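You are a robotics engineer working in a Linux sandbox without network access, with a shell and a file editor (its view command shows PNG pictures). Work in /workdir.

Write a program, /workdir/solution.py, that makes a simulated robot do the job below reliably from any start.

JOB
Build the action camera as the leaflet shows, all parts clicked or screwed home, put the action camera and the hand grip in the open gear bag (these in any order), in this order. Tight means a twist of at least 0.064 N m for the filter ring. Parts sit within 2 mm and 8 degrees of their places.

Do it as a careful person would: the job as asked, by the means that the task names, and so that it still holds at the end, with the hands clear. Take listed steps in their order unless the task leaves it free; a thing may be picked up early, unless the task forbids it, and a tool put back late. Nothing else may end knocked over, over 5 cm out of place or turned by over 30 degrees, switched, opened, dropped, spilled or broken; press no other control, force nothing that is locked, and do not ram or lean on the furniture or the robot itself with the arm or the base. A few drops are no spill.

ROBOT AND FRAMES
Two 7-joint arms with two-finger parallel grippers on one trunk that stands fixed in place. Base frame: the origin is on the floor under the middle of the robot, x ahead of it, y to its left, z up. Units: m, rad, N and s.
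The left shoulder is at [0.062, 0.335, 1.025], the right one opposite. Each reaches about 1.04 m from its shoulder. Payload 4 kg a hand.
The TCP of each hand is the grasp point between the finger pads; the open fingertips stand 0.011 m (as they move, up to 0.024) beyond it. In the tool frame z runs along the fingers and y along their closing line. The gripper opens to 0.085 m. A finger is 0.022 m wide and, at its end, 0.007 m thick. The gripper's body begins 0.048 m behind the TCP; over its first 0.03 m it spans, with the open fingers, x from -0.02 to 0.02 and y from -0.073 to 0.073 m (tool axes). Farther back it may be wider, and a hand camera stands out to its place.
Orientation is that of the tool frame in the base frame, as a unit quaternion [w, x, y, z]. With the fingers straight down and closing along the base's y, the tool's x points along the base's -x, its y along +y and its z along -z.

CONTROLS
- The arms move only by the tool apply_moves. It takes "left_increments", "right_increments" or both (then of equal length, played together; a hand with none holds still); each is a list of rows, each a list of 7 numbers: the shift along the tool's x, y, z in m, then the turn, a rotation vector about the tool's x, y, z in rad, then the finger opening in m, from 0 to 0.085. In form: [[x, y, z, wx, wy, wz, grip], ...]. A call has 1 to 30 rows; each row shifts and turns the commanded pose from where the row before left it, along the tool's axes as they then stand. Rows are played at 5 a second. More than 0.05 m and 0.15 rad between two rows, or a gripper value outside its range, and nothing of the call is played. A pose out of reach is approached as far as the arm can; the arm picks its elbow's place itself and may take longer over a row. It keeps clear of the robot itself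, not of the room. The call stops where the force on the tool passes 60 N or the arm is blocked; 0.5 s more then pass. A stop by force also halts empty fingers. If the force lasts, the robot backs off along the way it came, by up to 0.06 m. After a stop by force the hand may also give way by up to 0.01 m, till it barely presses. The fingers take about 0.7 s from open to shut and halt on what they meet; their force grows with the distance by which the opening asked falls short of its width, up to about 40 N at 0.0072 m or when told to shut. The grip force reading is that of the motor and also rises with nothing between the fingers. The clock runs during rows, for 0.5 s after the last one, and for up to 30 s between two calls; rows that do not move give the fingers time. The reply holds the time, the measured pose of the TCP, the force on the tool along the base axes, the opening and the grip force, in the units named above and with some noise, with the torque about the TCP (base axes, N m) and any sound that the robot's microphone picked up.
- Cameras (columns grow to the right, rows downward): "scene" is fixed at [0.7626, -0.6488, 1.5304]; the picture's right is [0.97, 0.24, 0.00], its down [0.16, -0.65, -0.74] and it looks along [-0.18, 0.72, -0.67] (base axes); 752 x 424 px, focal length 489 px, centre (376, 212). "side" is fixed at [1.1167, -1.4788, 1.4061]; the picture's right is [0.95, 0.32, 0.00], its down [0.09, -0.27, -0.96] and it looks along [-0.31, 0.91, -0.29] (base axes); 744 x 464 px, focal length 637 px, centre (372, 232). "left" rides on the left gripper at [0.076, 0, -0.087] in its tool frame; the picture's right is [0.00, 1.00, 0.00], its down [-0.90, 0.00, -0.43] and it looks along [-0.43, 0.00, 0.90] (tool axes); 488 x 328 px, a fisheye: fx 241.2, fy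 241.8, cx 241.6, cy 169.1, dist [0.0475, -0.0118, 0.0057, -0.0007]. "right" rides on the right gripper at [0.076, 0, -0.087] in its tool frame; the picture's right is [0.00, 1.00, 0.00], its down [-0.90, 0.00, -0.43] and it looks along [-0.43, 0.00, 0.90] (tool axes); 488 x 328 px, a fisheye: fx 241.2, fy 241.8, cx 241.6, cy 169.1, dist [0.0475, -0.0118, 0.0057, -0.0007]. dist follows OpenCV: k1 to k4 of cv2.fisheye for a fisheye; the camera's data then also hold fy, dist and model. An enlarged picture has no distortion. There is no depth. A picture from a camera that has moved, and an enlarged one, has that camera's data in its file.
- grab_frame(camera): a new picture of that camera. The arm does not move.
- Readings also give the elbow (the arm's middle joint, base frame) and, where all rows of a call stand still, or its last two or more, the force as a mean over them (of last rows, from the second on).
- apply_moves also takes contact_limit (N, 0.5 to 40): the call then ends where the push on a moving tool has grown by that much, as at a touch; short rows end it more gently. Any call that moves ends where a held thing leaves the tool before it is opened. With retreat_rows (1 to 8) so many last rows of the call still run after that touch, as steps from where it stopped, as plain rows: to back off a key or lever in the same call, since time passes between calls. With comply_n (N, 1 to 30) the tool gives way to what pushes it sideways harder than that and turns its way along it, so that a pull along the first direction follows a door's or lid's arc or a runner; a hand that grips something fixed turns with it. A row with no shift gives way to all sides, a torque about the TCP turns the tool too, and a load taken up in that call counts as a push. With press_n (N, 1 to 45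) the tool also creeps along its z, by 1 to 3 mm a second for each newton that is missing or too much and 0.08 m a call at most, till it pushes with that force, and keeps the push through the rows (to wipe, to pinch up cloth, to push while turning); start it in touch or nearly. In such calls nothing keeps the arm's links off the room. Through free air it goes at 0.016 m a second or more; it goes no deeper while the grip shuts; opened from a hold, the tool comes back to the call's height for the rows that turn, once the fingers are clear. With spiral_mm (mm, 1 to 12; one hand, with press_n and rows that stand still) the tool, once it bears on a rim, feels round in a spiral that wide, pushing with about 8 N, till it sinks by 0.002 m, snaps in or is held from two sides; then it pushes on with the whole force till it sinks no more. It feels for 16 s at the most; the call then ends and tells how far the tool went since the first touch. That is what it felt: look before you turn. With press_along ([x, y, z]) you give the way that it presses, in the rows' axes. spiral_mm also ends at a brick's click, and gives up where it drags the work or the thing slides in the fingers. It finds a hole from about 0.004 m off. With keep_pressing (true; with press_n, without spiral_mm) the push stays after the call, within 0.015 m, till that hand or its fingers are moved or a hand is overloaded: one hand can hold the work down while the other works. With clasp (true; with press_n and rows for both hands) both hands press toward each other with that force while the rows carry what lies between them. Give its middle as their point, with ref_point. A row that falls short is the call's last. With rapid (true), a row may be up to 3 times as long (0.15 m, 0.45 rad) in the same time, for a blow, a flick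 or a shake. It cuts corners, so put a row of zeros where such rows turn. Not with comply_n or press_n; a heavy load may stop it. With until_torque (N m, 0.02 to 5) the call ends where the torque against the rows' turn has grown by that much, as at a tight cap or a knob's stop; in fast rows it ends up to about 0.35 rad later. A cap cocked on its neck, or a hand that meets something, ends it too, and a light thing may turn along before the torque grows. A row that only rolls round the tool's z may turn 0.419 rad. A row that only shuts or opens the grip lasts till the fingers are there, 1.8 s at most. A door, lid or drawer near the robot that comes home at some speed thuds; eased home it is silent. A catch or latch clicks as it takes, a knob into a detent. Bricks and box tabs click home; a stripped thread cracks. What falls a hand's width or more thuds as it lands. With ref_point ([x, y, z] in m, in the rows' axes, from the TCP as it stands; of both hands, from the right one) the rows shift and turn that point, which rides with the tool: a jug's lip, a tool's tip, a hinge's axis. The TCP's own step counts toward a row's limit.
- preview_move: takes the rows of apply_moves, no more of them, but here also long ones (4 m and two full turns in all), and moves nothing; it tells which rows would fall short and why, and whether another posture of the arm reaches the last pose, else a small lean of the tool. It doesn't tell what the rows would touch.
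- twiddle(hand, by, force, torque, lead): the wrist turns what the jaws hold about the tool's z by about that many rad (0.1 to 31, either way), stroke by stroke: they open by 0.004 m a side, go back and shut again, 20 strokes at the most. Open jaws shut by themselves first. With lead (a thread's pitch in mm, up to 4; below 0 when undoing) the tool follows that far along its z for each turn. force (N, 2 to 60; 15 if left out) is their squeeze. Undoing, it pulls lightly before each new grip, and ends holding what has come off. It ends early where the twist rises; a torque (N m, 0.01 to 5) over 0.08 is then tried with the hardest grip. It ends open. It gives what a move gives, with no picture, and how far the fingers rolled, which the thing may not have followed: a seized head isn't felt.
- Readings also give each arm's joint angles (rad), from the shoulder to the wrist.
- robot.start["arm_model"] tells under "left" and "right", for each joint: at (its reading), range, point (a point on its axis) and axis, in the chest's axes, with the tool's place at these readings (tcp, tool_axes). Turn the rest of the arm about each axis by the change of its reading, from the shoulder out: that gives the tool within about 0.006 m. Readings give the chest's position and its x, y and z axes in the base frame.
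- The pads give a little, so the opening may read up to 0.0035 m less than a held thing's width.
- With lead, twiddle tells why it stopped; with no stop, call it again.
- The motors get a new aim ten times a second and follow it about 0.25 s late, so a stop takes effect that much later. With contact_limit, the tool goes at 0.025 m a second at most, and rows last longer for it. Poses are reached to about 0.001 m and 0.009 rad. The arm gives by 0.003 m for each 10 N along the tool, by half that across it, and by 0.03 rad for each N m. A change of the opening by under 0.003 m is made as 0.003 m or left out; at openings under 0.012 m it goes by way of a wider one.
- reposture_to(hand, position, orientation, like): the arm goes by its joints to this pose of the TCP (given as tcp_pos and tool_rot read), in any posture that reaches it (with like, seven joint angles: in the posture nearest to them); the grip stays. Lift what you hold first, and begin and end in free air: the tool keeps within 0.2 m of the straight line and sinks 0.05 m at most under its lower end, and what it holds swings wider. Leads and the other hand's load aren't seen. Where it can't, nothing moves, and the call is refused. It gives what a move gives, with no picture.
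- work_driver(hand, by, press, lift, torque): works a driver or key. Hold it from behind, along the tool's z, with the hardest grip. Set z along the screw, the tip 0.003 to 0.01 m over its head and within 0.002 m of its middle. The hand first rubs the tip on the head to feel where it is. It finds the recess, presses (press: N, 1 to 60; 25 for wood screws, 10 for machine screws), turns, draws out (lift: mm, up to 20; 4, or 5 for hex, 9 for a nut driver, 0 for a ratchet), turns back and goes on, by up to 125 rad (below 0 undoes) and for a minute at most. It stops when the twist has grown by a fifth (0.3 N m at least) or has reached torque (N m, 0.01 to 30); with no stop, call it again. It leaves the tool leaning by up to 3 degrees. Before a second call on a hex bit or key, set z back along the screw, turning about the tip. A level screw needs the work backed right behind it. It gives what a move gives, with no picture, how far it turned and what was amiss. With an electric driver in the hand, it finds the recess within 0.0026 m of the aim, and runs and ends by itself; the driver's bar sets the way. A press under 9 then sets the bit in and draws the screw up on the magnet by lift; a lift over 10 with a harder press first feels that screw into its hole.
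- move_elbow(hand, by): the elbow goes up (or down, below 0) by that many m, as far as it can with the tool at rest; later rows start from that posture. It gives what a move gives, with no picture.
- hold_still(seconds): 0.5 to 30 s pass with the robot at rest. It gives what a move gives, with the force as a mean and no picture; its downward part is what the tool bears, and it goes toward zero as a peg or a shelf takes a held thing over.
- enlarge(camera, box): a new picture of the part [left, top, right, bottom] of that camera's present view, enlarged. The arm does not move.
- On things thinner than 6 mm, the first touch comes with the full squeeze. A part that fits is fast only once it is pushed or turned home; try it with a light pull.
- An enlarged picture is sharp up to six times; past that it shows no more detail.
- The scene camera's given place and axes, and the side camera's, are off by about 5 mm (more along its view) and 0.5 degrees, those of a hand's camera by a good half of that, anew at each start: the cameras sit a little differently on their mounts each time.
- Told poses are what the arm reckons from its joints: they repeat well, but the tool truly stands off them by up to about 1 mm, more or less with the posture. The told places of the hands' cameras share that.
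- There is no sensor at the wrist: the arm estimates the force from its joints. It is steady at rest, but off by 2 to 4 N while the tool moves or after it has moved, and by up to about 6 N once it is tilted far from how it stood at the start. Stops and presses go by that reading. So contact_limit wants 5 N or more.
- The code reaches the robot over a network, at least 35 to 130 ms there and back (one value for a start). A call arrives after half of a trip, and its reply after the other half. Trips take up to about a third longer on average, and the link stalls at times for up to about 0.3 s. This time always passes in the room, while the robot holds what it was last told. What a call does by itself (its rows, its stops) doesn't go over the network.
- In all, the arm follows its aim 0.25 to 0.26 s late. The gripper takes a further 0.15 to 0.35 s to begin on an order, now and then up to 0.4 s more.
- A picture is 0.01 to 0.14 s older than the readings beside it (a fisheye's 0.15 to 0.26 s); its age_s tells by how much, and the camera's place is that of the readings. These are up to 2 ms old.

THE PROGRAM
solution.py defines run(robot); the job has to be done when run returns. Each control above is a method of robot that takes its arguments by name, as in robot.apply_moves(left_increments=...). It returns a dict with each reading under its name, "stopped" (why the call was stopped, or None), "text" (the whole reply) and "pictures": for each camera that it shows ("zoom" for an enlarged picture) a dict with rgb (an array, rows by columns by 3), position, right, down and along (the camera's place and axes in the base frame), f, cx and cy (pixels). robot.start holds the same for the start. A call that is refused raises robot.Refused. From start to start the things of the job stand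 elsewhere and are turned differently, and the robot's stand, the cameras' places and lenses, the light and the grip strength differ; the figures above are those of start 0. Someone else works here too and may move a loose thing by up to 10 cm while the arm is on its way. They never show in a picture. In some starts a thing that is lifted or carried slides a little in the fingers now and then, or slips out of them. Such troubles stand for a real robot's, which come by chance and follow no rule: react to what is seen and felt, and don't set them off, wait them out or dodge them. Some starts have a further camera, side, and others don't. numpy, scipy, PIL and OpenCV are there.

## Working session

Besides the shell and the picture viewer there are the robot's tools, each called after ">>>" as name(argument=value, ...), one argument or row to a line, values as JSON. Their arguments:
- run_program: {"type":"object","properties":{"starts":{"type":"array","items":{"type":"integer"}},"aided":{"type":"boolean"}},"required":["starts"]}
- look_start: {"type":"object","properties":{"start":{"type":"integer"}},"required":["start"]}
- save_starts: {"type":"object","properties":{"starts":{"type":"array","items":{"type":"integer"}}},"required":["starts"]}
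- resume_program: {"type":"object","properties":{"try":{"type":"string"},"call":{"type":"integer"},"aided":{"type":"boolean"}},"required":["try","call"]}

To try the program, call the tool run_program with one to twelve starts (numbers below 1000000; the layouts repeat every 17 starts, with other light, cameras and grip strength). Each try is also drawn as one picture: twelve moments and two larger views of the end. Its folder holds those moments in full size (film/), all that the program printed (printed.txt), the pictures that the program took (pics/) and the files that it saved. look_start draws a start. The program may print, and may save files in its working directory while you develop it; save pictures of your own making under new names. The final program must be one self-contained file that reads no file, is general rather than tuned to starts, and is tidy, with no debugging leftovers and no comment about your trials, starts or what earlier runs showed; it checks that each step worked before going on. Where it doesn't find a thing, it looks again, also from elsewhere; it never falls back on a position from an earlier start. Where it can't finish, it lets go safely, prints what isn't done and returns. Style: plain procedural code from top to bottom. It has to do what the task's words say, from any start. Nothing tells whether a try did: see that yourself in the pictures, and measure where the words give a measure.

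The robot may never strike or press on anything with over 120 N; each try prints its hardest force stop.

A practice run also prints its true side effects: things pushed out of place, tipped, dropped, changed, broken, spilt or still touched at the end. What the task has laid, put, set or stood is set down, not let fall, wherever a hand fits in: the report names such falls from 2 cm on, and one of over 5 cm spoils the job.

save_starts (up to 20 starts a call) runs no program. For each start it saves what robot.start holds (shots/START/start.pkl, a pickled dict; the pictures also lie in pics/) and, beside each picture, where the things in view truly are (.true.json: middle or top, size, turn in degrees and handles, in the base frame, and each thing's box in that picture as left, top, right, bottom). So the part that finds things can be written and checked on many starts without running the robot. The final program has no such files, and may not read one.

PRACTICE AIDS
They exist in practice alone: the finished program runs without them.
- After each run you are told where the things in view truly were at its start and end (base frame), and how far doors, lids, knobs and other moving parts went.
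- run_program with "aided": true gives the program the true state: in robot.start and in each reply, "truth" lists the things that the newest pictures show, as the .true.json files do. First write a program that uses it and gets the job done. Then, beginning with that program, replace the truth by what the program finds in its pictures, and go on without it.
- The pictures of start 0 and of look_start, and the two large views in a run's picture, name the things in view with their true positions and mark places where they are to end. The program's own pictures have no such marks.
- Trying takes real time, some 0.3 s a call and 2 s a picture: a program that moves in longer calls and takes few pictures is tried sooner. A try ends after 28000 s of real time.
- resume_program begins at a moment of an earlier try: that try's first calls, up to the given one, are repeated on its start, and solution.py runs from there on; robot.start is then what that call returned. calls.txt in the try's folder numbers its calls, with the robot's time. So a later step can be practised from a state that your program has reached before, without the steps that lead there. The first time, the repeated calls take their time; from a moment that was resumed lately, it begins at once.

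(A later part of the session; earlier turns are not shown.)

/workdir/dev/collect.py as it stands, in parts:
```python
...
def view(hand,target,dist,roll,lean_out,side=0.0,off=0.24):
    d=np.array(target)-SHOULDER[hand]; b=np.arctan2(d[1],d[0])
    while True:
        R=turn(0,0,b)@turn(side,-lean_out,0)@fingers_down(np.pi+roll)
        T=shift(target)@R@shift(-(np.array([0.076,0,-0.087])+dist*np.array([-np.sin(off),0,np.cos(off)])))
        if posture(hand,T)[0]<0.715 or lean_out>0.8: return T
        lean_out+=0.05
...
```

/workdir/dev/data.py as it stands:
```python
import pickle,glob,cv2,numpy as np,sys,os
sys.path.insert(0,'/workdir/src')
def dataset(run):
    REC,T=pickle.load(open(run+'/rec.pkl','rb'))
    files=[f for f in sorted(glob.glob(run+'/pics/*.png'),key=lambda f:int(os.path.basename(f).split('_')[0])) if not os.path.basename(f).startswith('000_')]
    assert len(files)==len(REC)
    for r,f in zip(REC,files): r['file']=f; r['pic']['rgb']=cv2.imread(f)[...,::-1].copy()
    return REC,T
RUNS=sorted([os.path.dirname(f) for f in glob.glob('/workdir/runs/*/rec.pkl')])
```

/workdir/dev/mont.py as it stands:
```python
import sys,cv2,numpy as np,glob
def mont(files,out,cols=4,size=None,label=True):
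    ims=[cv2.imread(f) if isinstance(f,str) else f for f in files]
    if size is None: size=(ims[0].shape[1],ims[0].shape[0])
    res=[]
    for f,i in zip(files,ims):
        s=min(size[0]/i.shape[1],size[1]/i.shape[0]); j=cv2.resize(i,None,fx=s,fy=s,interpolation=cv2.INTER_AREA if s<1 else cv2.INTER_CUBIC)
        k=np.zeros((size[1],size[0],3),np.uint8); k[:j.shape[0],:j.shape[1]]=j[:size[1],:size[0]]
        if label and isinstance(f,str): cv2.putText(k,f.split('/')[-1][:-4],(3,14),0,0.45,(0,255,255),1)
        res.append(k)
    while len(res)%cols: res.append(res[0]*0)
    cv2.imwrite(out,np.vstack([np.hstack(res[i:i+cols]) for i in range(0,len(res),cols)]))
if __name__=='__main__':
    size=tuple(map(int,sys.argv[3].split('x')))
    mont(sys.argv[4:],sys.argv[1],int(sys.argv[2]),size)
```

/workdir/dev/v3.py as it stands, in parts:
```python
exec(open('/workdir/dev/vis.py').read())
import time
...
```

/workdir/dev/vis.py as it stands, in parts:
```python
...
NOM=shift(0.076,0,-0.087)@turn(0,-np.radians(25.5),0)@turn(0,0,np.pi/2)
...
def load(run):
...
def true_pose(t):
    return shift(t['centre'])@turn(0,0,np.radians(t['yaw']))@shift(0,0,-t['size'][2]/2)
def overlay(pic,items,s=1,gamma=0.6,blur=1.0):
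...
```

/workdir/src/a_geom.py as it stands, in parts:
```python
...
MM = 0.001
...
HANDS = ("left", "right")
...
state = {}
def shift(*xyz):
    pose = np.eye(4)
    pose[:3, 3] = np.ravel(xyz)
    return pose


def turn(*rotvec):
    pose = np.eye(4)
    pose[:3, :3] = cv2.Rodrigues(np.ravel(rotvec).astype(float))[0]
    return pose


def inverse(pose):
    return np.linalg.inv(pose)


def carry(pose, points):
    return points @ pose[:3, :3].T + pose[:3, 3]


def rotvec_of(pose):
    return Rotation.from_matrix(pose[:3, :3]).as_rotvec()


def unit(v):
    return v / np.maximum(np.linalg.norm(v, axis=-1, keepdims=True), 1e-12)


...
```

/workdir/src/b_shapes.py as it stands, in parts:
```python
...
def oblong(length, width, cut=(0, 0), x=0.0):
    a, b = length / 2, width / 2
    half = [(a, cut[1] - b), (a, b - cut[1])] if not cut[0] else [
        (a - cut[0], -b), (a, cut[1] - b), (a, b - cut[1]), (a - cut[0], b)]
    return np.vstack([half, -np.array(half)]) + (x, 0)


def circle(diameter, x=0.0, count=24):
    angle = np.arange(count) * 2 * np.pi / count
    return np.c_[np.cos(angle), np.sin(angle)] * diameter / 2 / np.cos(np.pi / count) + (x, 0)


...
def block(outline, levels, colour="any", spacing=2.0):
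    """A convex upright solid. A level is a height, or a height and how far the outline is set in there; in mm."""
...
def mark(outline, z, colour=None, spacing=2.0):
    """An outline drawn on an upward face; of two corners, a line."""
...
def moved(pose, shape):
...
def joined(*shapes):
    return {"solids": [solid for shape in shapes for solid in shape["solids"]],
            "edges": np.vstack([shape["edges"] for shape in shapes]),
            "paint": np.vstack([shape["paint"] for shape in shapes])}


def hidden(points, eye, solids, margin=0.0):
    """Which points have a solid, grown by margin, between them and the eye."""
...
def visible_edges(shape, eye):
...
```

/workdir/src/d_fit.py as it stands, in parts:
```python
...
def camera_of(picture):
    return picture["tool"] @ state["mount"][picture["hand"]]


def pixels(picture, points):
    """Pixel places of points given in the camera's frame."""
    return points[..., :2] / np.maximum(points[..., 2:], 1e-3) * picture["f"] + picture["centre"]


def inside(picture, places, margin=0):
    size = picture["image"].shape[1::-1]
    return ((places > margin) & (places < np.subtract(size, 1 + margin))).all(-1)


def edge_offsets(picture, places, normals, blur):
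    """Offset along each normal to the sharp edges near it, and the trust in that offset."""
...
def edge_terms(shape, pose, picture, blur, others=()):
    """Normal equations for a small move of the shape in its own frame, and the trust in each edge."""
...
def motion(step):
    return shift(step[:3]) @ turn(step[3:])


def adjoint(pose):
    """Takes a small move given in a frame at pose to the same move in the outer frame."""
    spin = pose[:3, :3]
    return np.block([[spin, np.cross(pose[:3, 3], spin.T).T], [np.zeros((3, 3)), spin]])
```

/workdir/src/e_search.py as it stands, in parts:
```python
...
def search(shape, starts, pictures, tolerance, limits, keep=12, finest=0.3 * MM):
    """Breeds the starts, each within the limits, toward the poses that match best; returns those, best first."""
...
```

View /tmp/m.png

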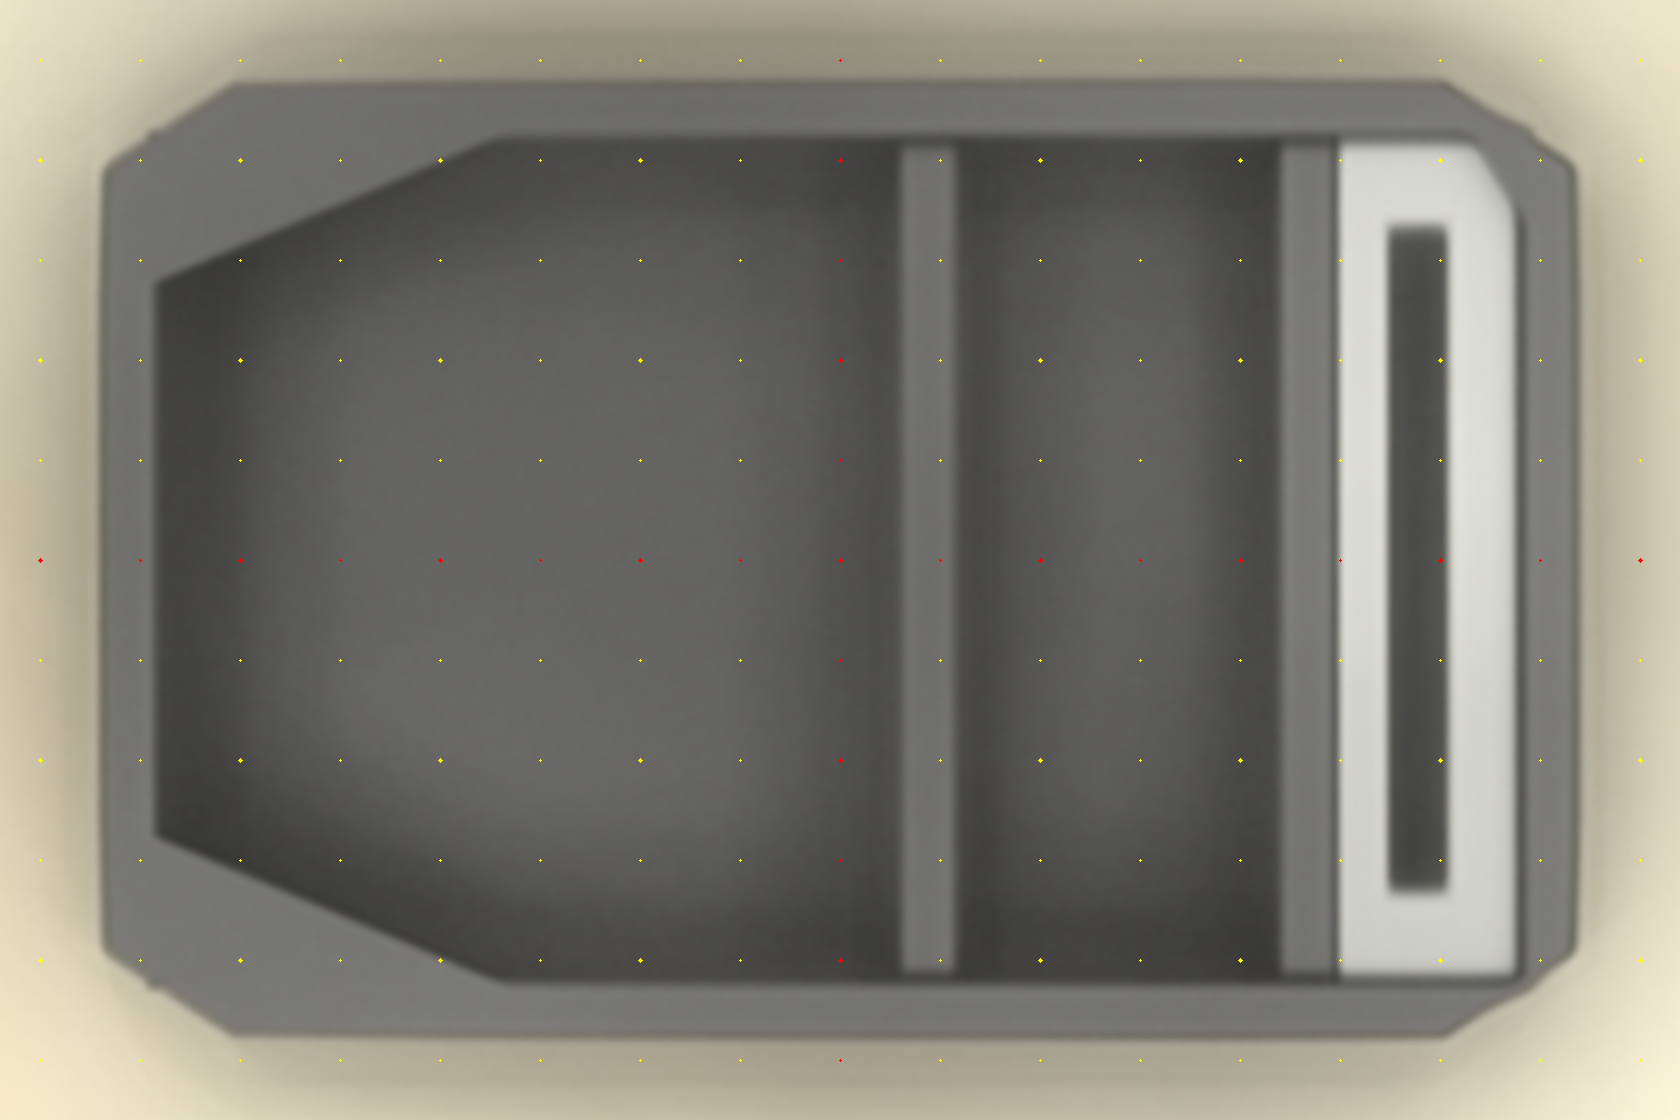

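```bash
cd /workdir; cat > dev/ba.py <<'EOF'
exec(open('/workdir/dev/vis.py').read())
import time
def raw_terms(shape,pose,picture,blur):
    camera=camera_of(picture); view=inverse(camera)@pose
    sh=dict(shape,edges=np.c_[shape['edges'],np.arange(len(shape['edges']))])
    edges=visible_edges(sh,inverse(view)[:3,3])
    edges=edges[~hidden(carry(pose,edges[:,:3]),camera[:3,3],picture['blinds'],0.5*MM)]
    edges=edges[inside(picture,pixels(picture,carry(view,edges[:,:3])),4)]
    points=carry(view,edges[:,:3]); places=pixels(picture,points)
    along=pixels(picture,carry(view,edges[:,:3]+MM*edges[:,3:6]))-places
    normals=unit(along)[:,::-1]*(1,-1)
    offsets,trust=edge_offsets(picture,places,normals,blur)
    scale=picture['f']/points[:,2:]
    push=np.c_[normals,-(normals*points[:,:2]).sum(1)/points[:,2]]*scale@view[:3,:3]
    return edges[:,-1].astype(int),np.c_[push,np.cross(edges[:,:3],push)],offsets,trust*np.linalg.norm(along,axis=1)/(scale[:,0]*MM)/4,trust
def dshape(make,th):
    s=make(**th); D=[]
    for k in th:
        for e in (1e-4,-1e-4):
            s2=make(**{**th,k:th[k]+e})
            if len(s2['edges'])==len(s['edges']): break
        D.append((s2['edges'][:,:3]-s['edges'][:,:3])/e)
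    return s,np.array(D)
def light(p):
    q={k:p[k] for k in('tool','hand','f','centre','rgb','blinds','file','w','tag')}; return q
def img(p):
    return dict(p,image=cv2.GaussianBlur(p['rgb'].astype(np.float32),(0,0),0.7))
def starts_round(P,r,step):
    g=np.arange(-r,r+1e-6,step); return np.array([shift(x,y,0)@P for x in g for y in g])
def fit1(shape,pose,pics,blurs=(2,1.5,1.5,1,1,1)):
    for b in blurs:
        H=np.diag([1/0.01**2]*3+[1/0.1**2]*3); g=np.zeros(6); T=[]
        for p in pics:
            h,gg,t=edge_terms(shape,pose,p,b); H+=h; g+=gg; T.append(t.mean())
        pose=pose@motion(np.linalg.solve(H,g))
    return pose,np.array(T)
def adjust(make,th,groups,blurs,mount_free=False,pose_sig=None,fixed=(),jit=0.00015):
    """groups: dict(pics,pose,mount,[pose0]); per-picture tool jitter"""
    names=list(th); n=len(names); th0=dict(th)
    for b in blurs:
        s,D=dshape(make,th); S=np.diag([1e8 if k in fixed else 1.0 for k in names]); gs=np.array([(th0[k]-th[k])*S[i,i] for i,k in enumerate(names)]); back=[]; Q=[]; rms=[]
        for G in groups:
            m=len(G['pics']); N=n+12+3*m; H=np.zeros((N,N)); g=np.zeros(N); G.setdefault('pose0',G['pose'].copy()); G.setdefault('jit',np.zeros((m,3)))
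            for i,p in enumerate(G['pics']):
                state['mount'][p['hand']]=G['mount']; p=img(p); p['tool']=shift(G['jit'][i])@p['tool']
                idx,J,o,w,t=raw_terms(s,G['pose'],p,b); Q.append(t.mean()); rms.append(np.sqrt((w*o*o).sum()/w.sum()))
                A=np.zeros((len(idx),N)); A[:,:n]=np.einsum('kij,ij->ik',D[:,idx],J[:,:3]); A[:,n:n+6]=J
                A[:,n+6:n+12]=-J@adjoint(inverse(G['pose'])@camera_of(p)); A[:,n+12+3*i:n+15+3*i]=-J[:,:3]@G['pose'][:3,:3].T
                H+=A.T*w@A; g+=A.T*w@o
            R=G['pose'][:3,:3]; Jp=np.kron(np.eye(2),R); L=np.diag(1/np.array(G.get('sig',pose_sig))**2); e=np.r_[G['pose'][:3,3]-G['pose0'][:3,3],rotvec_of(G['pose']@inverse(G['pose0']))]
            H[n:n+6,n:n+6]+=Jp.T@L@Jp; g[n:n+6]-=Jp.T@L@e
            L=np.diag(1/np.array([0.004]*3+[0.006]*3)**2)*(1 if mount_free else 1e8); E=inverse(NOM)@G['mount']; e=np.r_[E[:3,3],rotvec_of(E)]*mount_free
            H[n+6:n+12,n+6:n+12]+=L; g[n+6:n+12]-=L@e
            H[n+12:,n+12:]+=np.eye(3*m)/jit**2; g[n+12:]-=G['jit'].ravel()/jit**2
            K=np.linalg.solve(H[n:,n:],np.c_[H[n:,:n],g[n:]]); S+=H[:n,:n]-H[:n,n:]@K[:,:n]; gs+=g[:n]-H[:n,n:]@K[:,n]; back.append(K)
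        d=np.linalg.solve(S,gs)
        for k,v in zip(names,d): th[k]+=v
        for G,K in zip(groups,back):
            x=K[:,n]-K[:,:n]@d; G['pose']=G['pose']@motion(x[:6]); G['mount']=G['mount']@motion(x[6:12]); G['jit']+=x[12:].reshape(-1,3)
    print('quality %.2f min %.2f rms %.2f px jitter %.3f mm'%(np.mean(Q),np.min(Q),np.mean(rms),np.vstack([G['jit'] for G in groups]).std()*1000),{k:round(float(v),2) for k,v in th.items()})
    return th
EOF
cat > dev/ba1.py <<'EOF'
exec(open('/workdir/dev/ba.py').read())
from scipy.optimize import least_squares
def body(L,W,cx,cy,z0,ix,iy,kx,ky,d1,d2,d3,dz,p0,p1,pw,pz,sx,sw,sl):
    inner=np.array([(-ix,-ky),(-kx,-iy),(22,-iy)])
    return joined(block(oblong(L,W,(cx,cy)),[z0,14],'dark'),mark(oblong(sw,sl,x=sx),pz),
        *[mark(np.array([a,b])*(1,s),14) for s in(1,-1) for a,b in zip(inner,inner[1:])],mark(np.array([(-ix,-ky),(-ix,ky)]),14),
        *[mark(np.array([(x,-20.5),(x,20.5)]),dz) for x in(d1,d2,d3)],mark(np.array([(p0,-20.5),(p0,20.5)]),pz),mark(np.array([(p1,-20.5),(p1,16.5)]),pz),
        *[mark(np.array([(25,s*pw),(31.5,s*pw)]),pz) for s in(1,-1)])
th=dict(L=74,W=48,cx=6.5,cy=4.3,z0=0,ix=34.3,iy=21.2,kx=17,ky=13.8,d1=3.1,d2=5.8,d3=22.1,dz=14,p0=25,p1=33.8,pw=20.7,pz=14,sx=28.9,sw=3,sl=33.2)
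OWN=pickle.load(open('/workdir/dev/own.pkl','rb'))
def calib(pose,pics,own,zs=0.0002):
    pts=np.array([[-.03,-.02,.014],[.03,-.02,.014],[.03,.02,.014],[-.03,.02,.014]])
    obs=[pixels(p,carry(inverse(p['tool']@NOM)@o,pts)) for p,o in zip(pics,own)]
    def res(x):
        M=NOM@motion(x[:6]); P=pose@motion(x[6:])
        return np.concatenate([(pixels(p,carry(inverse(p['tool']@M)@P,pts))-o).ravel() for p,o in zip(pics,obs)]+[x[:3]/0.004,x[3:6]/0.006,[(P[2,3]-pose[2,3])/zs],x[9:11]/0.001])
    r=least_squares(res,np.zeros(12),x_scale=[.001]*3+[.005]*3+[.001]*3+[.005]*3)
    return NOM@motion(r.x[:6]),pose@motion(r.x[6:])
groups=[]
for run in RUNS:
    R,T=load(run)
    for h in HANDS:
        pics=[light(r) for r in R if r['hand']==h and (r['tag']=='orbit' or 'action' in r['tag'])]
        P=true_pose(T['action camera']); M,Q=calib(P,pics,[OWN[p['file']] for p in pics])
        groups.append(dict(pics=pics,pose=Q,pose0=P,mount=M,run=run,hand=h))
th=adjust(body,th,groups,(2,1.5,1.5,1,1,1),True,[.003,.003,.0003,.002,.002,.1],fixed=('L',))
th=adjust(body,th,groups,(1,1,1,1),True,[.003,.003,.0003,.002,.002,.1],fixed=())
for G in groups:
    E=inverse(NOM)@G['mount']; print(G['run'][-2:],G['hand'],E[:3,3]*1000,np.degrees(rotvec_of(E)),(G['pose']-G['pose0'])[:3,3]*1000,np.degrees(rotvec_of(G['pose']@inverse(G['pose0']))))
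pickle.dump({(G['run'],G['hand']):G['mount'] for G in groups},open('/workdir/dev/mounts.pkl','wb'))
EOF
time python3 dev/ba1.py
```

```text
quality 0.84 min 0.70 rms 0.37 px jitter 0.120 mm {'L': 74.0, 'W': 47.9, 'cx': 6.66, 'cy': 4.4, 'z0': 0.64, 'ix': 34.26, 'iy': 21.24, 'kx': 16.85, 'ky': 13.87, 'd1': 3.1, 'd2': 5.8, 'd3': 22.1, 'dz': 14.0, 'p0': 25.0, 'p1': 33.8, 'pw': 20.7, 'pz': 14.0, 'sx': 28.9, 'sw': 3.0, 'sl': 33.2}
quality 0.84 min 0.70 rms 0.37 px jitter 0.118 mm {'L': 73.72, 'W': 47.73, 'cx': 6.64, 'cy': 4.39, 'z0': 0.69, 'ix': 34.13, 'iy': 21.16, 'kx': 16.79, 'ky': 13.82, 'd1': 3.1, 'd2': 5.8, 'd3': 22.1, 'dz': 14.0, 'p0': 25.0, 'p1': 33.8, 'pw': 20.7, 'pz': 14.0, 'sx': 28.9, 'sw': 3.0, 'sl': 33.2}
17 left [-2.863  0.018 -2.018] [-0.214 -0.228 -0.07 ] [-0.68  -0.26  -0.008] [-0.01  -0.008  0.354]
17 right [-0.674  1.448 -3.   ] [-0.22  -0.049  0.029] [-1.081  0.311 -0.048] [ 0.049 -0.028  0.549]
18 left [-0.328  0.729  6.836] [ 0.    -0.245 -0.113] [-0.2    0.086  0.035] [-0.013  0.021 -0.205]
18 right [-2.872 -2.228  3.74 ] [-0.481  0.327  0.508] [-0.356 -0.587 -0.143] [ 0.068  0.002 -0.67 ]
19 left [ 0.365 -2.641  0.769] [-0.256 -0.025 -0.014] [-0.102  0.426  0.012] [-0.015  0.019 -0.258]
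19 right [ 2.273 -0.544 -2.286] [-0.204 -0.128  0.072] [ 0.215 -0.117  0.087] [-0.018 -0.037 -0.548]
20 left [ 1.344 -1.595 -0.135] [-0.337 -0.089 -0.07 ] [-0.336  0.503  0.016] [ 0.05   0.036 -0.155]
20 right [-1.788 -0.431 -0.564] [0.237 0.427 0.872] [-0.72   0.78   0.144] [-0.013 -0.053 -0.089]
21 left [-1.362 -1.601 -0.125] [-0.074 -0.026  0.002] [ 0.1   -0.143  0.006] [-0.026  0.027 -0.407]
21 right [-1.623  0.949  0.886] [-0.162 -0.228 -0.136] [-0.802 -0.062 -0.149] [-0.018  0.016 -0.195]
22 left [-0.42  -0.245 -2.503] [-0.108 -0.087 -0.054] [ 0.004  0.157 -0.014] [-0.007 -0.019 -0.304]
22 right [-0.531  1.998 -3.769] [-0.228 -0.295 -0.531] [-0.212  0.296  0.123] [-0.008 -0.012 -0.072]
23 left [-0.203  0.84  -1.662] [-0.019  0.136  0.213] [ 0.705  0.892 -0.015] [-0.014  0.114 -0.277]
23 right [-2.37   0.72   6.123] [0.277 0.379 0.502] [ 0.248 -0.85   0.114] [-0.044  0.06  -0.289]
24 left [ 1.809 -3.921 -2.406] [-0.404  0.329 -0.022] [ 0.238 -0.269 -0.142] [ 0.017 -0.085 -0.295]
24 right [ 0.31   1.006 -0.219] [-0.239 -0.028 -0.   ] [-0.079  0.085 -0.001] [ 0.029  0.036 -0.437]
25 left [ 1.561 -2.433 -2.816] [-0.102  0.005  0.108] [-0.125  0.19  -0.011] [-0.023  0.042 -0.426]
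25 right [2.687 2.064 2.031] [-0.098  0.058  0.041] [-0.07   0.19  -0.029] [-0.026  0.013 -0.282]
real	0m10.194s
user	0m9.697s
sys	0m0.685s
```

```bash
cd /workdir; sed -i "s/return joined(block(oblong(L,W,(cx,cy)),\[z0,14\],'dark'),/return joined(dict(block(oblong(L,W,(cx,cy)),[z0,14],'dark'),solids=[]),/" dev/ba1.py; python3 dev/ba1.py
```

```text
quality 0.88 min 0.75 rms 0.35 px jitter 0.130 mm {'L': 74.0, 'W': 47.9, 'cx': 6.66, 'cy': 4.41, 'z0': 0.67, 'ix': 34.26, 'iy': 21.24, 'kx': 16.85, 'ky': 13.87, 'd1': 3.21, 'd2': 5.81, 'd3': 22.25, 'dz': 12.88, 'p0': 25.18, 'p1': 33.86, 'pw': 20.81, 'pz': 13.07, 'sx': 29.08, 'sw': 3.06, 'sl': 33.18}
quality 0.88 min 0.75 rms 0.35 px jitter 0.128 mm {'L': 73.7, 'W': 47.72, 'cx': 6.64, 'cy': 4.39, 'z0': 0.73, 'ix': 34.13, 'iy': 21.16, 'kx': 16.78, 'ky': 13.81, 'd1': 3.2, 'd2': 5.79, 'd3': 22.17, 'dz': 12.89, 'p0': 25.08, 'p1': 33.72, 'pw': 20.73, 'pz': 13.08, 'sx': 28.97, 'sw': 3.04, 'sl': 33.05}
17 left [-2.866  0.179 -1.976] [-0.172 -0.226 -0.069] [-0.68  -0.264 -0.008] [-0.006  0.009  0.366]
17 right [-0.222  1.358 -2.861] [-0.227 -0.176  0.118] [-1.069  0.309 -0.131] [ 0.065 -0.015  0.445]
18 left [-0.446  0.653  6.859] [-0.019 -0.219 -0.099] [-0.213  0.092  0.035] [-0.019  0.019 -0.178]
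18 right [-2.488 -1.579  3.828] [-0.318  0.236  0.512] [-0.358 -0.633 -0.146] [ 0.052  0.026 -0.707]
19 left [ 0.282 -2.79   0.78 ] [-0.293 -0.006 -0.004] [-0.106  0.426  0.012] [-0.021  0.016 -0.258]
19 right [ 2.047 -0.236 -2.082] [-0.13  -0.064  0.02 ] [ 0.243 -0.147  0.07 ] [ 0.018  0.031 -0.478]
20 left [ 1.362 -1.814 -0.14 ] [-0.393 -0.088 -0.085] [-0.34   0.507  0.02 ] [ 0.072  0.041 -0.126]
20 right [-1.608 -0.122 -0.524] [0.307 0.377 0.925] [-0.716  0.748  0.184] [ 0.015 -0.049 -0.151]
21 left [-1.296 -1.78  -0.15 ] [-0.119 -0.041 -0.006] [ 0.079 -0.154  0.006] [-0.03   0.013 -0.381]
21 right [-1.75   1.025  0.95 ] [-0.145 -0.201 -0.151] [-0.794 -0.046 -0.14 ] [-0.04   0.028 -0.159]
22 left [-0.296 -0.26  -2.402] [-0.101 -0.112 -0.067] [-0.018  0.151 -0.014] [-0.013 -0.01  -0.292]
22 right [-0.715  1.977 -3.694] [-0.225 -0.251 -0.548] [-0.232  0.298  0.099] [-0.012  0.002 -0.05 ]
23 left [-0.49   0.952 -1.695] [0.001 0.209 0.234] [ 0.672  0.864 -0.016] [-0.007  0.098 -0.271]
23 right [-2.105  0.293  6.127] [0.169 0.301 0.567] [ 0.247 -0.859  0.103] [-0.053  0.054 -0.363]
24 left [ 1.883 -3.952 -2.346] [-0.408  0.31  -0.025] [ 0.242 -0.274 -0.157] [ 0.019 -0.084 -0.289]
24 right [ 0.408  1.651 -0.112] [-0.081 -0.049 -0.009] [-0.08   0.084 -0.003] [ 0.038  0.009 -0.444]
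25 left [ 1.805 -2.356 -2.727] [-0.074 -0.06   0.113] [-0.112  0.187 -0.01 ] [-0.056  0.037 -0.457]
25 right [2.454 2.16  2.114] [-0.066  0.115  0.055] [-0.057  0.179 -0.047] [-0.02   0.009 -0.287]
```

```bash
cd /workdir; cat > dev/ba2.py <<'EOF'
exec(open('/workdir/dev/ba.py').read())
MOUNTS=pickle.load(open('/workdir/dev/mounts.pkl','rb'))
def nosolid(s): return dict(s,solids=[])
def card(T,W,H,lw,l0,l1,hT,hW,hH,h0,st,sw):
    lab=[moved(turn(0,0,a)@turn(0,np.pi/2,0),mark(oblong(l1-l0,lw,x=-(l0+l1)/2),T/2,'white',1.5)) for a in(0,np.pi)]
    return joined(block(oblong(T,W),[0,H],'blue',1.5),*lab,block(oblong(hT,hW),[h0,hH]),mark(oblong(st,sw),hH))
def battery(T,W,H,z0,lt,lw,lz): return joined(block(oblong(T,W),[(0,z0),z0,H],'orange',1.5),mark(oblong(lt,lw),lz,'white',1.5))
def module(T,W,H,z0,D,B,c,ci,g,gz): 
    return joined(block(oblong(T,W),[(0,z0),z0,H],'grey',1.5),block(circle(D),[H,B-c,(B,ci)],'dark',1.5),mark(circle(g),gz,'navy',1.5))
def cover(L,W,cx,cy,z0,H,c,ci,hx,hd,px,pd,ph):
    return joined(block(oblong(L,W,(cx,cy)),[z0,H-c,(H,ci)],'teal'),mark(circle(hd,hx),H),block(circle(pd,px,12),[H,ph],'dark',1))
def ring(D,z0,H,g,gz): return joined(nosolid(block(circle(D),[z0,H],'any',1.5)),mark(circle(g),gz,'navy',1.5))
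def cap(D,z0,H,c,ci): return block(circle(D),[z0,H-c,(H,ci)],'dark',1.0)
def grip(D0,z0,z1,D1,z2,D2,z3,z4,i4,D3,z5):
    return joined(block(circle(D0),[z0,z1],'dark'),block(circle(D1),[z1,z2],'yellow'),block(circle(D2),[z2,z3],'dark'),block(circle(D3,count=12),[z4,z5],'any',1))
SPEC={'memory card':(card,dict(T=2.1,W=32,H=24,lw=22,l0=9,l1=21,hT=13,hW=42,hH=8,h0=0.3,st=3,sw=33)),
'camera battery':(battery,dict(T=15,W=41,H=24,z0=0.5,lt=10,lw=24.5,lz=24.2)),
'lens module':(module,dict(T=36,W=41,H=24,z0=0.7,D=18,B=36,c=0.8,ci=0.8,g=13.8,gz=36.2)),
'front cover':(cover,dict(L=73.8,W=47.8,cx=6.6,cy=4.4,z0=0.3,H=17,c=0.6,ci=0.6,hx=-15.5,hd=20.3,px=20.5,pd=5.3,ph=22)),
'filter ring':(ring,dict(D=28.5,z0=0.2,H=10,g=21,gz=10)),
'lens cap':(cap,dict(D=36,z0=0.1,H=10,c=1,ci=1)),
'shutter cap':(cap,dict(D=14,z0=0.1,H=9,c=1,ci=1)),
'hand grip':(grip,dict(D0=32,z0=2,z1=14,D1=30,z2=78,D2=34,z3=88,z4=94,i4=0,D3=6,z5=99))}
names=[n for n in SPEC if any(a in n for a in sys.argv[1:])]
GR={n:[] for n in names}
for run in RUNS:
    R,T=load(run)
    for n in names:
        t=T[n]
        if t['tilt']>2: continue
        ps=[r for r in R if r['tag'].endswith(n)]; h=ps[0]['hand']; state['mount'][h]=MOUNTS[run,h]
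        for p in ps: p['free']=np.ones((488,488),bool)
        P=true_pose(t); P[2,3]=t['foot_top_z'][0]; sh=SPEC[n][0](**SPEC[n][1])
        Q=search(sh,starts_round(P,0.003,0.001),ps,0.001,np.array([1,1,1,0,0,30])*MM)[0]
        for p in ps: p.pop('distances')
        GR[n].append(dict(pics=[light(p) for p in ps],pose=Q,pose0=P,mount=MOUNTS[run,h]))
ims=[]
for n in names:
    make,th=SPEC[n]; print(n,len(GR[n]))
    th=adjust(make,th,GR[n],(4,3,3,2,2,1.5,1.5,1,1,1,1),False,[.003,.003,.0002,.002,.002,.05])
    print('   dz',np.round([(G['pose']-G['pose0'])[2,3]*1000 for G in GR[n]],2))
    for G in GR[n][1:3]:
        for i,p in enumerate(G['pics'][-2:]):
            state['mount'][p['hand']]=G['mount']; im=overlay(img(p),[(make(**th),G['pose'])],2)
            u=pixels(p,carry(inverse(camera_of(p))@G['pose'],make(**th)['edges'][:,:3]))*2; c=(u.min(0)+u.max(0))/2; r=(u.max(0)-u.min(0)).max()/2+20
            ims.append(cv2.getRectSubPix(im,(int(2*r),int(2*r)),tuple(c)))
mont(ims,'/tmp/m.png',4,(480,480))
EOF
python3 dev/ba2.py card battery module cover
```

```text
memory card 9
quality 0.76 min 0.59 rms 0.45 px jitter 0.169 mm {'T': 2.15, 'W': 32.0, 'H': 23.9, 'lw': 22.11, 'l0': 9.62, 'l1': 20.85, 'hT': 13.73, 'hW': 41.68, 'hH': 8.76, 'h0': 0.16, 'st': 3.7, 'sw': 33.74}
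   dz [ 0.05 -0.36  0.29 -0.05 -0.18  0.43  0.02 -0.23  0.08]
camera battery 7
quality 0.92 min 0.82 rms 0.23 px jitter 0.188 mm {'T': 15.03, 'W': 40.65, 'H': 23.7, 'z0': 0.7, 'lt': 10.12, 'lw': 24.11, 'lz': 23.93}
   dz [ 0.09  0.1   0.05 -0.16 -0.08  0.02 -0.03]
lens module 5
quality 0.83 min 0.70 rms 0.33 px jitter 0.213 mm {'T': 36.13, 'W': 41.12, 'H': 23.77, 'z0': 0.78, 'D': 18.78, 'B': 35.87, 'c': 1.17, 'ci': 0.96, 'g': 13.97, 'gz': 35.99}
   dz [ 0.03  0.2  -0.22 -0.14  0.11]
front cover 9
quality 0.81 min 0.71 rms 0.50 px jitter 0.227 mm {'L': 73.26, 'W': 47.49, 'cx': 6.57, 'cy': 4.34, 'z0': -0.28, 'H': 17.65, 'c': -0.07, 'ci': 0.02, 'hx': -15.43, 'hd': 20.74, 'px': 19.96, 'pd': 5.45, 'ph': 21.63}
   dz [-0.5  -0.   -0.05  0.25  0.42 -0.01 -0.31  0.17  0.04]
```

View /tmp/m.png

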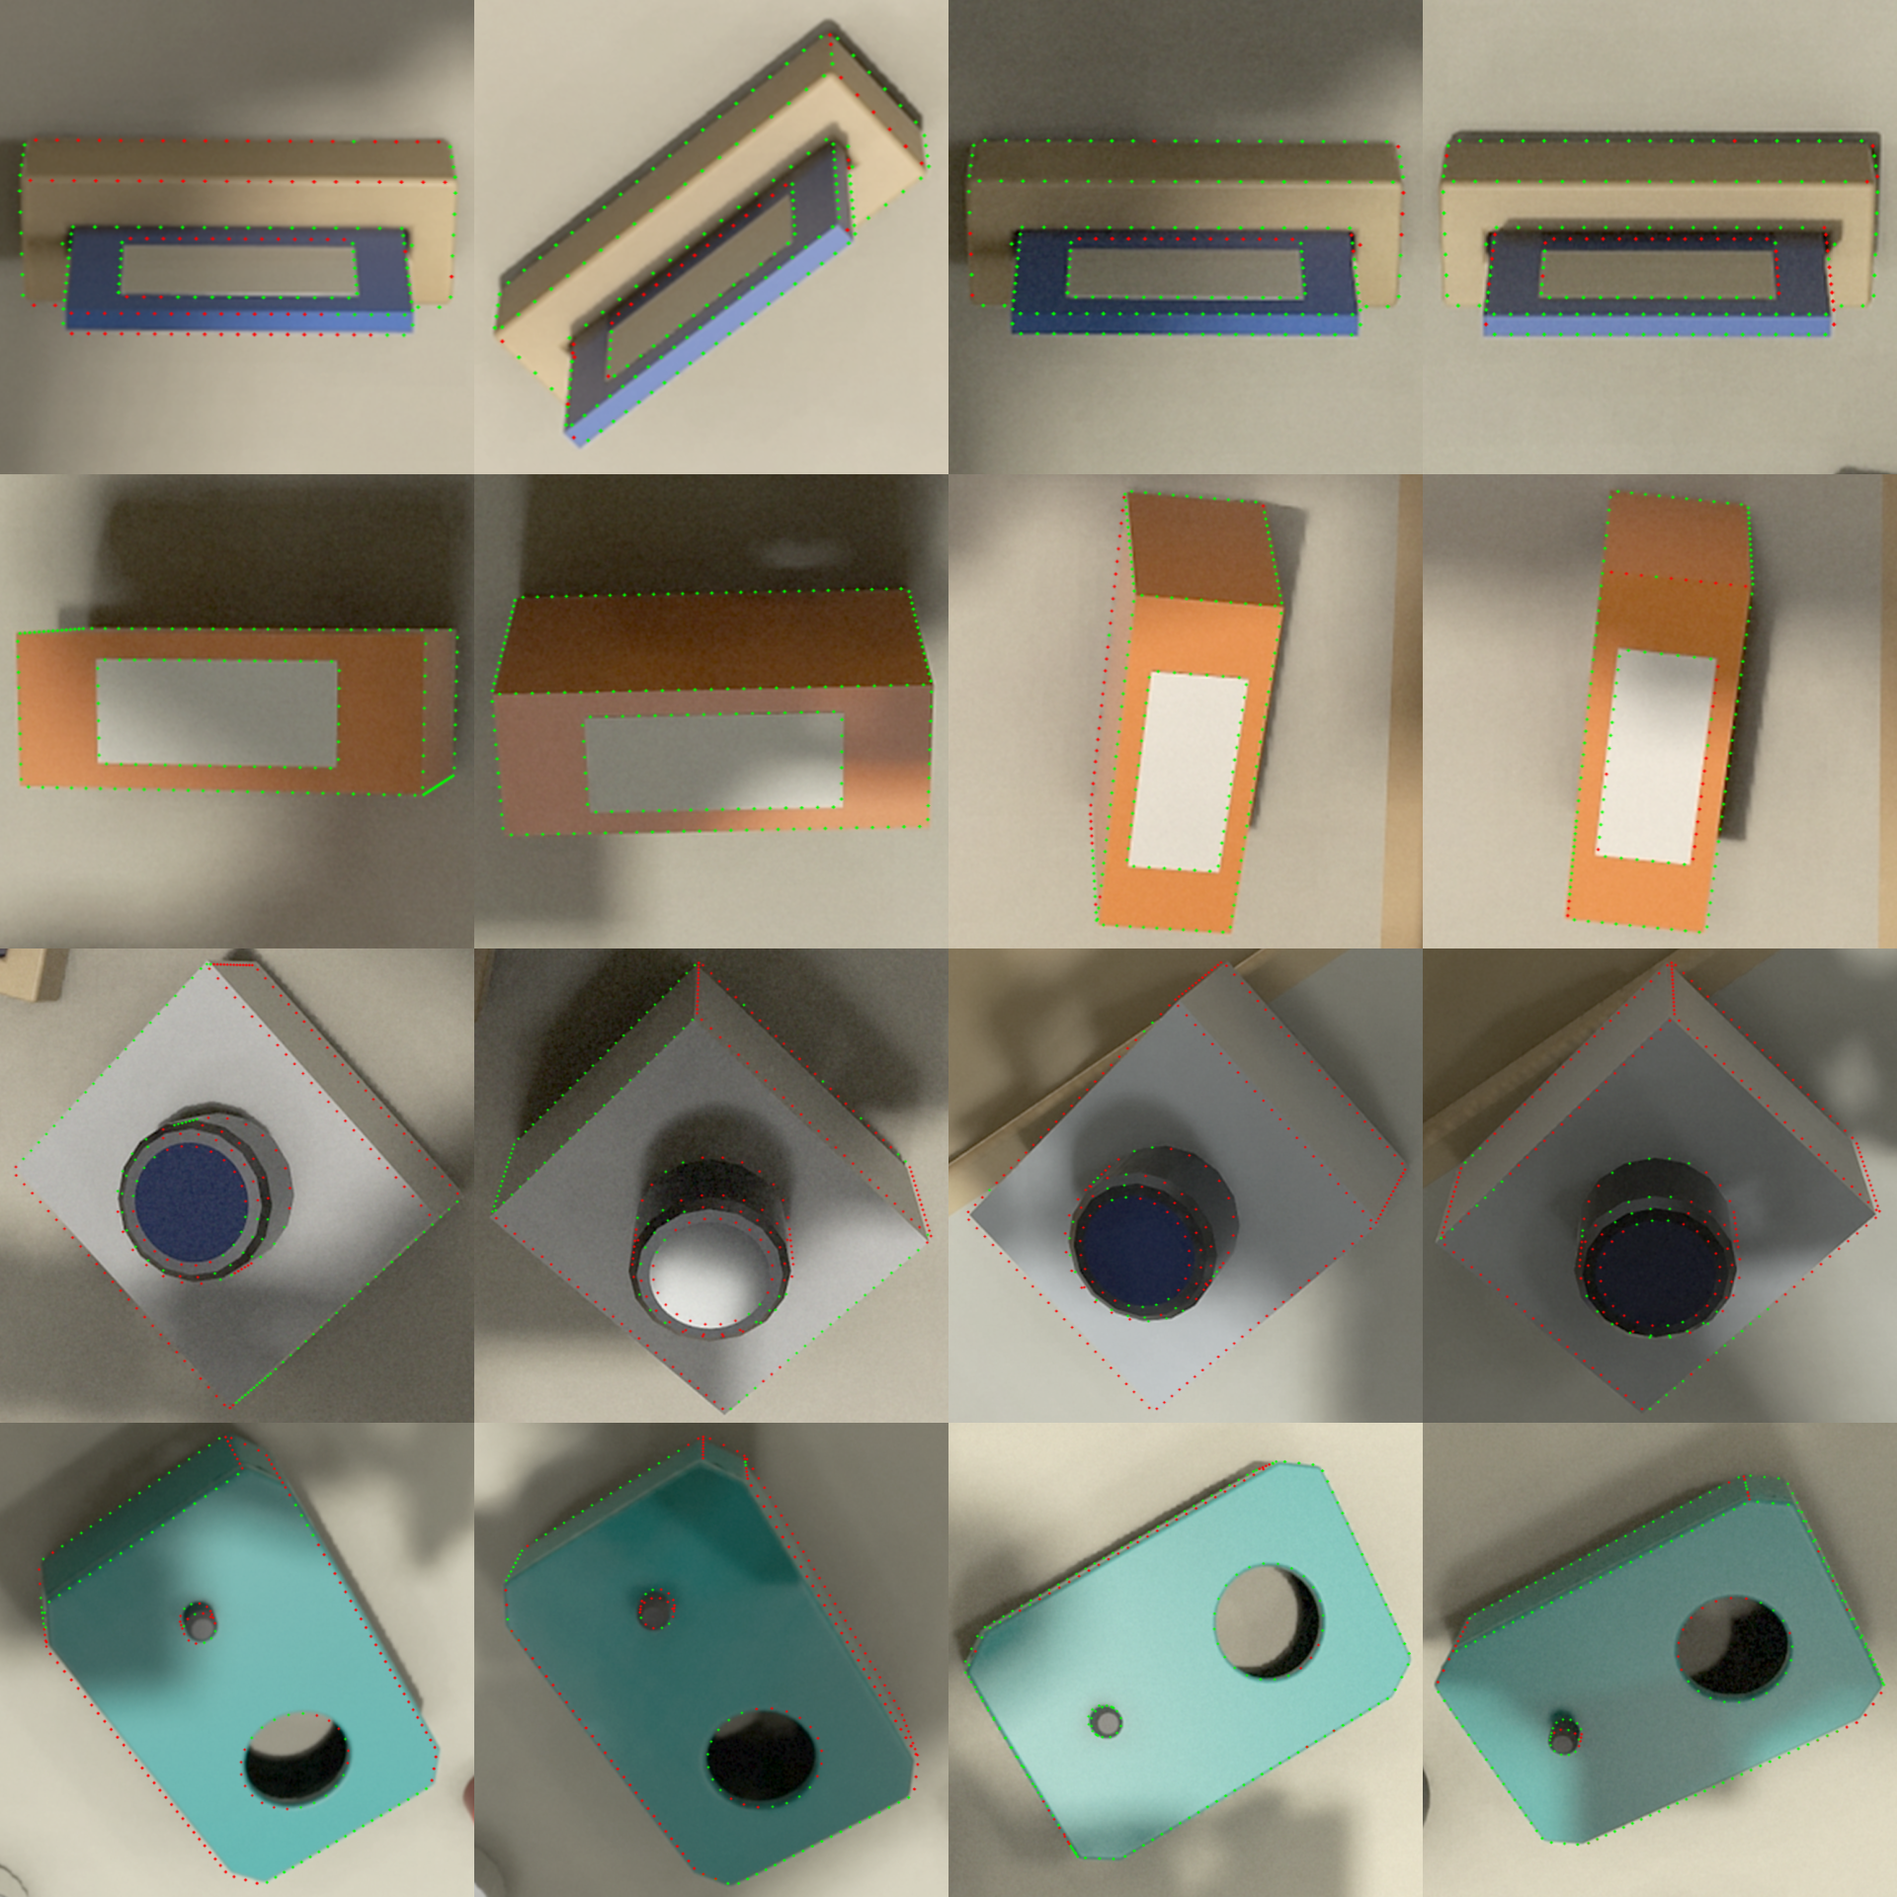

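```bash
cd /workdir; python3 - <<'EOF'
s=open('dev/ba2.py').read()
a=s.index("        Q=search("); b=s.index("ims=[]")
s=s[:a]+'''        for p in ps:
            Q=search(sh,starts_round(P,0.003,0.001),[p],0.001,np.array([1,1,0.3,0,0,30])*MM)[0]; p.pop('distances')
            GR[n].append(dict(pics=[light(p)],pose=Q,pose0=P,mount=MOUNTS[run,h]))
'''+s[b:]
s=s.replace("[.003,.003,.0002,.002,.002,.05])","[.003,.003,.0004,.003,.003,.05],FIX.get(n,()),1e-5)").replace("(4,3,3,2,2,1.5,1.5,1,1,1,1)","(3,2,2,1.5,1.5,1,1,1,1)")
s=s.replace("names=[n","FIX={'memory card':('H',),'camera battery':('H',),'lens module':('H',),'front cover':('H',),'filter ring':('H',),'lens cap':('H',),'shutter cap':('H',),'hand grip':('z5',)}\nnames=[n")
s=s.replace("l0=9,l1=21,hT=13,hW=42,hH=8,h0=0.3,st=3,sw=33","l0=11,l1=21,hT=13.7,hW=41.7,hH=8.8,h0=0.2,st=3.7,sw=33.7").replace("D=18,B=36,c=0.8,ci=0.8,g=13.8","D=18.8,B=36,c=1,ci=1,g=14")
s=s.replace("block(circle(pd,px,12),[H,ph],'dark',1)","block(circle(pd,px,12),[H,ph-pc,(ph,pc)],'dark',1)").replace("px,pd,ph):","px,pd,ph,pc):").replace("px=20.5,pd=5.3,ph=22","px=20.1,pd=5.5,ph=22,pc=0.7")
s=s.replace("GR[n][1:3]","GR[n][4:8]").replace("[(G['pose']-G['pose0'])[2,3]*1000 for G in GR[n]],2","[(G['pose']-G['pose0'])[2,3]*1000 for G in GR[n]],1")
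open('dev/ba2.py','w').write(s)
EOF
python3 dev/ba2.py card battery module; python3 dev/ba2.py cover ring cap grip
```

```text
memory card 34
quality 0.85 min 0.71 rms 0.38 px jitter 0.000 mm {'T': 2.17, 'W': 32.0, 'H': 24.0, 'lw': 22.12, 'l0': 11.64, 'l1': 20.96, 'hT': 13.71, 'hW': 41.65, 'hH': 8.84, 'h0': 0.23, 'st': 3.68, 'sw': 33.69}
   dz [ 0.   0.2 -0.  -0.1 -0.1 -0.1  0.1  0.1  0.  -0.1 -0.2 -0.2  0.  -0.2 -0.   0.1 -0.  -0.   0.2  0.1  0.2 -0.2 -0.1  0.   0.  -0.1  0.2 -0.   0.  -0.2 -0.1  0.1  0.2  0. ]
camera battery 14
quality 0.93 min 0.83 rms 0.19 px jitter 0.000 mm {'T': 15.0, 'W': 40.59, 'H': 24.0, 'z0': 1.04, 'lt': 10.1, 'lw': 24.08, 'lz': 24.23}
   dz [ 0.1  0.1  0.   0.1  0.1  0.  -0.2 -0.3 -0.   0.1  0.1  0.  -0.1 -0.1]
lens module 10
quality 0.84 min 0.74 rms 0.28 px jitter 0.000 mm {'T': 36.09, 'W': 41.08, 'H': 24.0, 'z0': 1.09, 'D': 18.77, 'B': 36.08, 'c': 1.15, 'ci': 0.96, 'g': 13.95, 'gz': 36.21}
   dz [-0.2 -0.   0.4  0.1 -0.2 -0.1 -0.6  0.4  0.3 -0. ]
front cover 18
quality 0.85 min 0.75 rms 0.40 px jitter 0.000 mm {'L': 73.55, 'W': 47.69, 'cx': 6.6, 'cy': 4.37, 'z0': -0.95, 'H': 17.0, 'c': 0.0, 'ci': 0.01, 'hx': -15.5, 'hd': 20.81, 'px': 20.03, 'pd': 5.45, 'ph': 22.12, 'pc': 0.99}
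   dz [ 0.2 -0.9  0.  -0.2 -0.3 -0.4  0.3  0.1  0.4  0.8  0.1 -0.1 -0.3 -0.6  0.3  0.1  0.   0.2]
filter ring 18
quality 0.74 min 0.59 rms 0.51 px jitter 0.000 mm {'D': 27.94, 'z0': -0.92, 'H': 10.0, 'g': 21.02, 'gz': 9.88}
   dz [ 0.   0.1 -0.2  0.2 -0.2 -0.   0.   0.1 -0.1  0.1  0.2  0.1 -0.1 -0.  -0.  -0.   0.1 -0.2]
lens cap 18
quality 0.75 min 0.56 rms 0.44 px jitter 0.000 mm {'D': 35.42, 'z0': 0.04, 'H': 10.0, 'c': 1.51, 'ci': 1.15}
   dz [ 0.1  0.1 -0.2 -0.1 -0.1  0.   0.1  0.   0.3 -0.1 -0.2  0.3  0.   0.2 -0.4  0.2  0.1 -0.1]
shutter cap 18
quality 0.84 min 0.75 rms 0.30 px jitter 0.000 mm {'D': 13.57, 'z0': 0.04, 'H': 9.0, 'c': 1.26, 'ci': 1.19}
   dz [-0.   0.  -0.  -0.1 -0.   0.  -0.   0.  -0.   0.  -0.   0.1  0.   0.   0.   0.  -0.   0. ]
hand grip 16Traceback (most recent call last):
  File "/workdir/dev/ba2.py", line 41, in <module>
    th=adjust(make,th,GR[n],(3,2,2,1.5,1.5,1,1,1,1),False,[.003,.003,.0004,.003,.003,.05],FIX.get(n,()),1e-5)
  File "<string>", line 41, in adjust
  File "<string>", line 22, in dshape
ValueError: operands could not be broadcast together with shapes (1332,3) (1356,3) 
```

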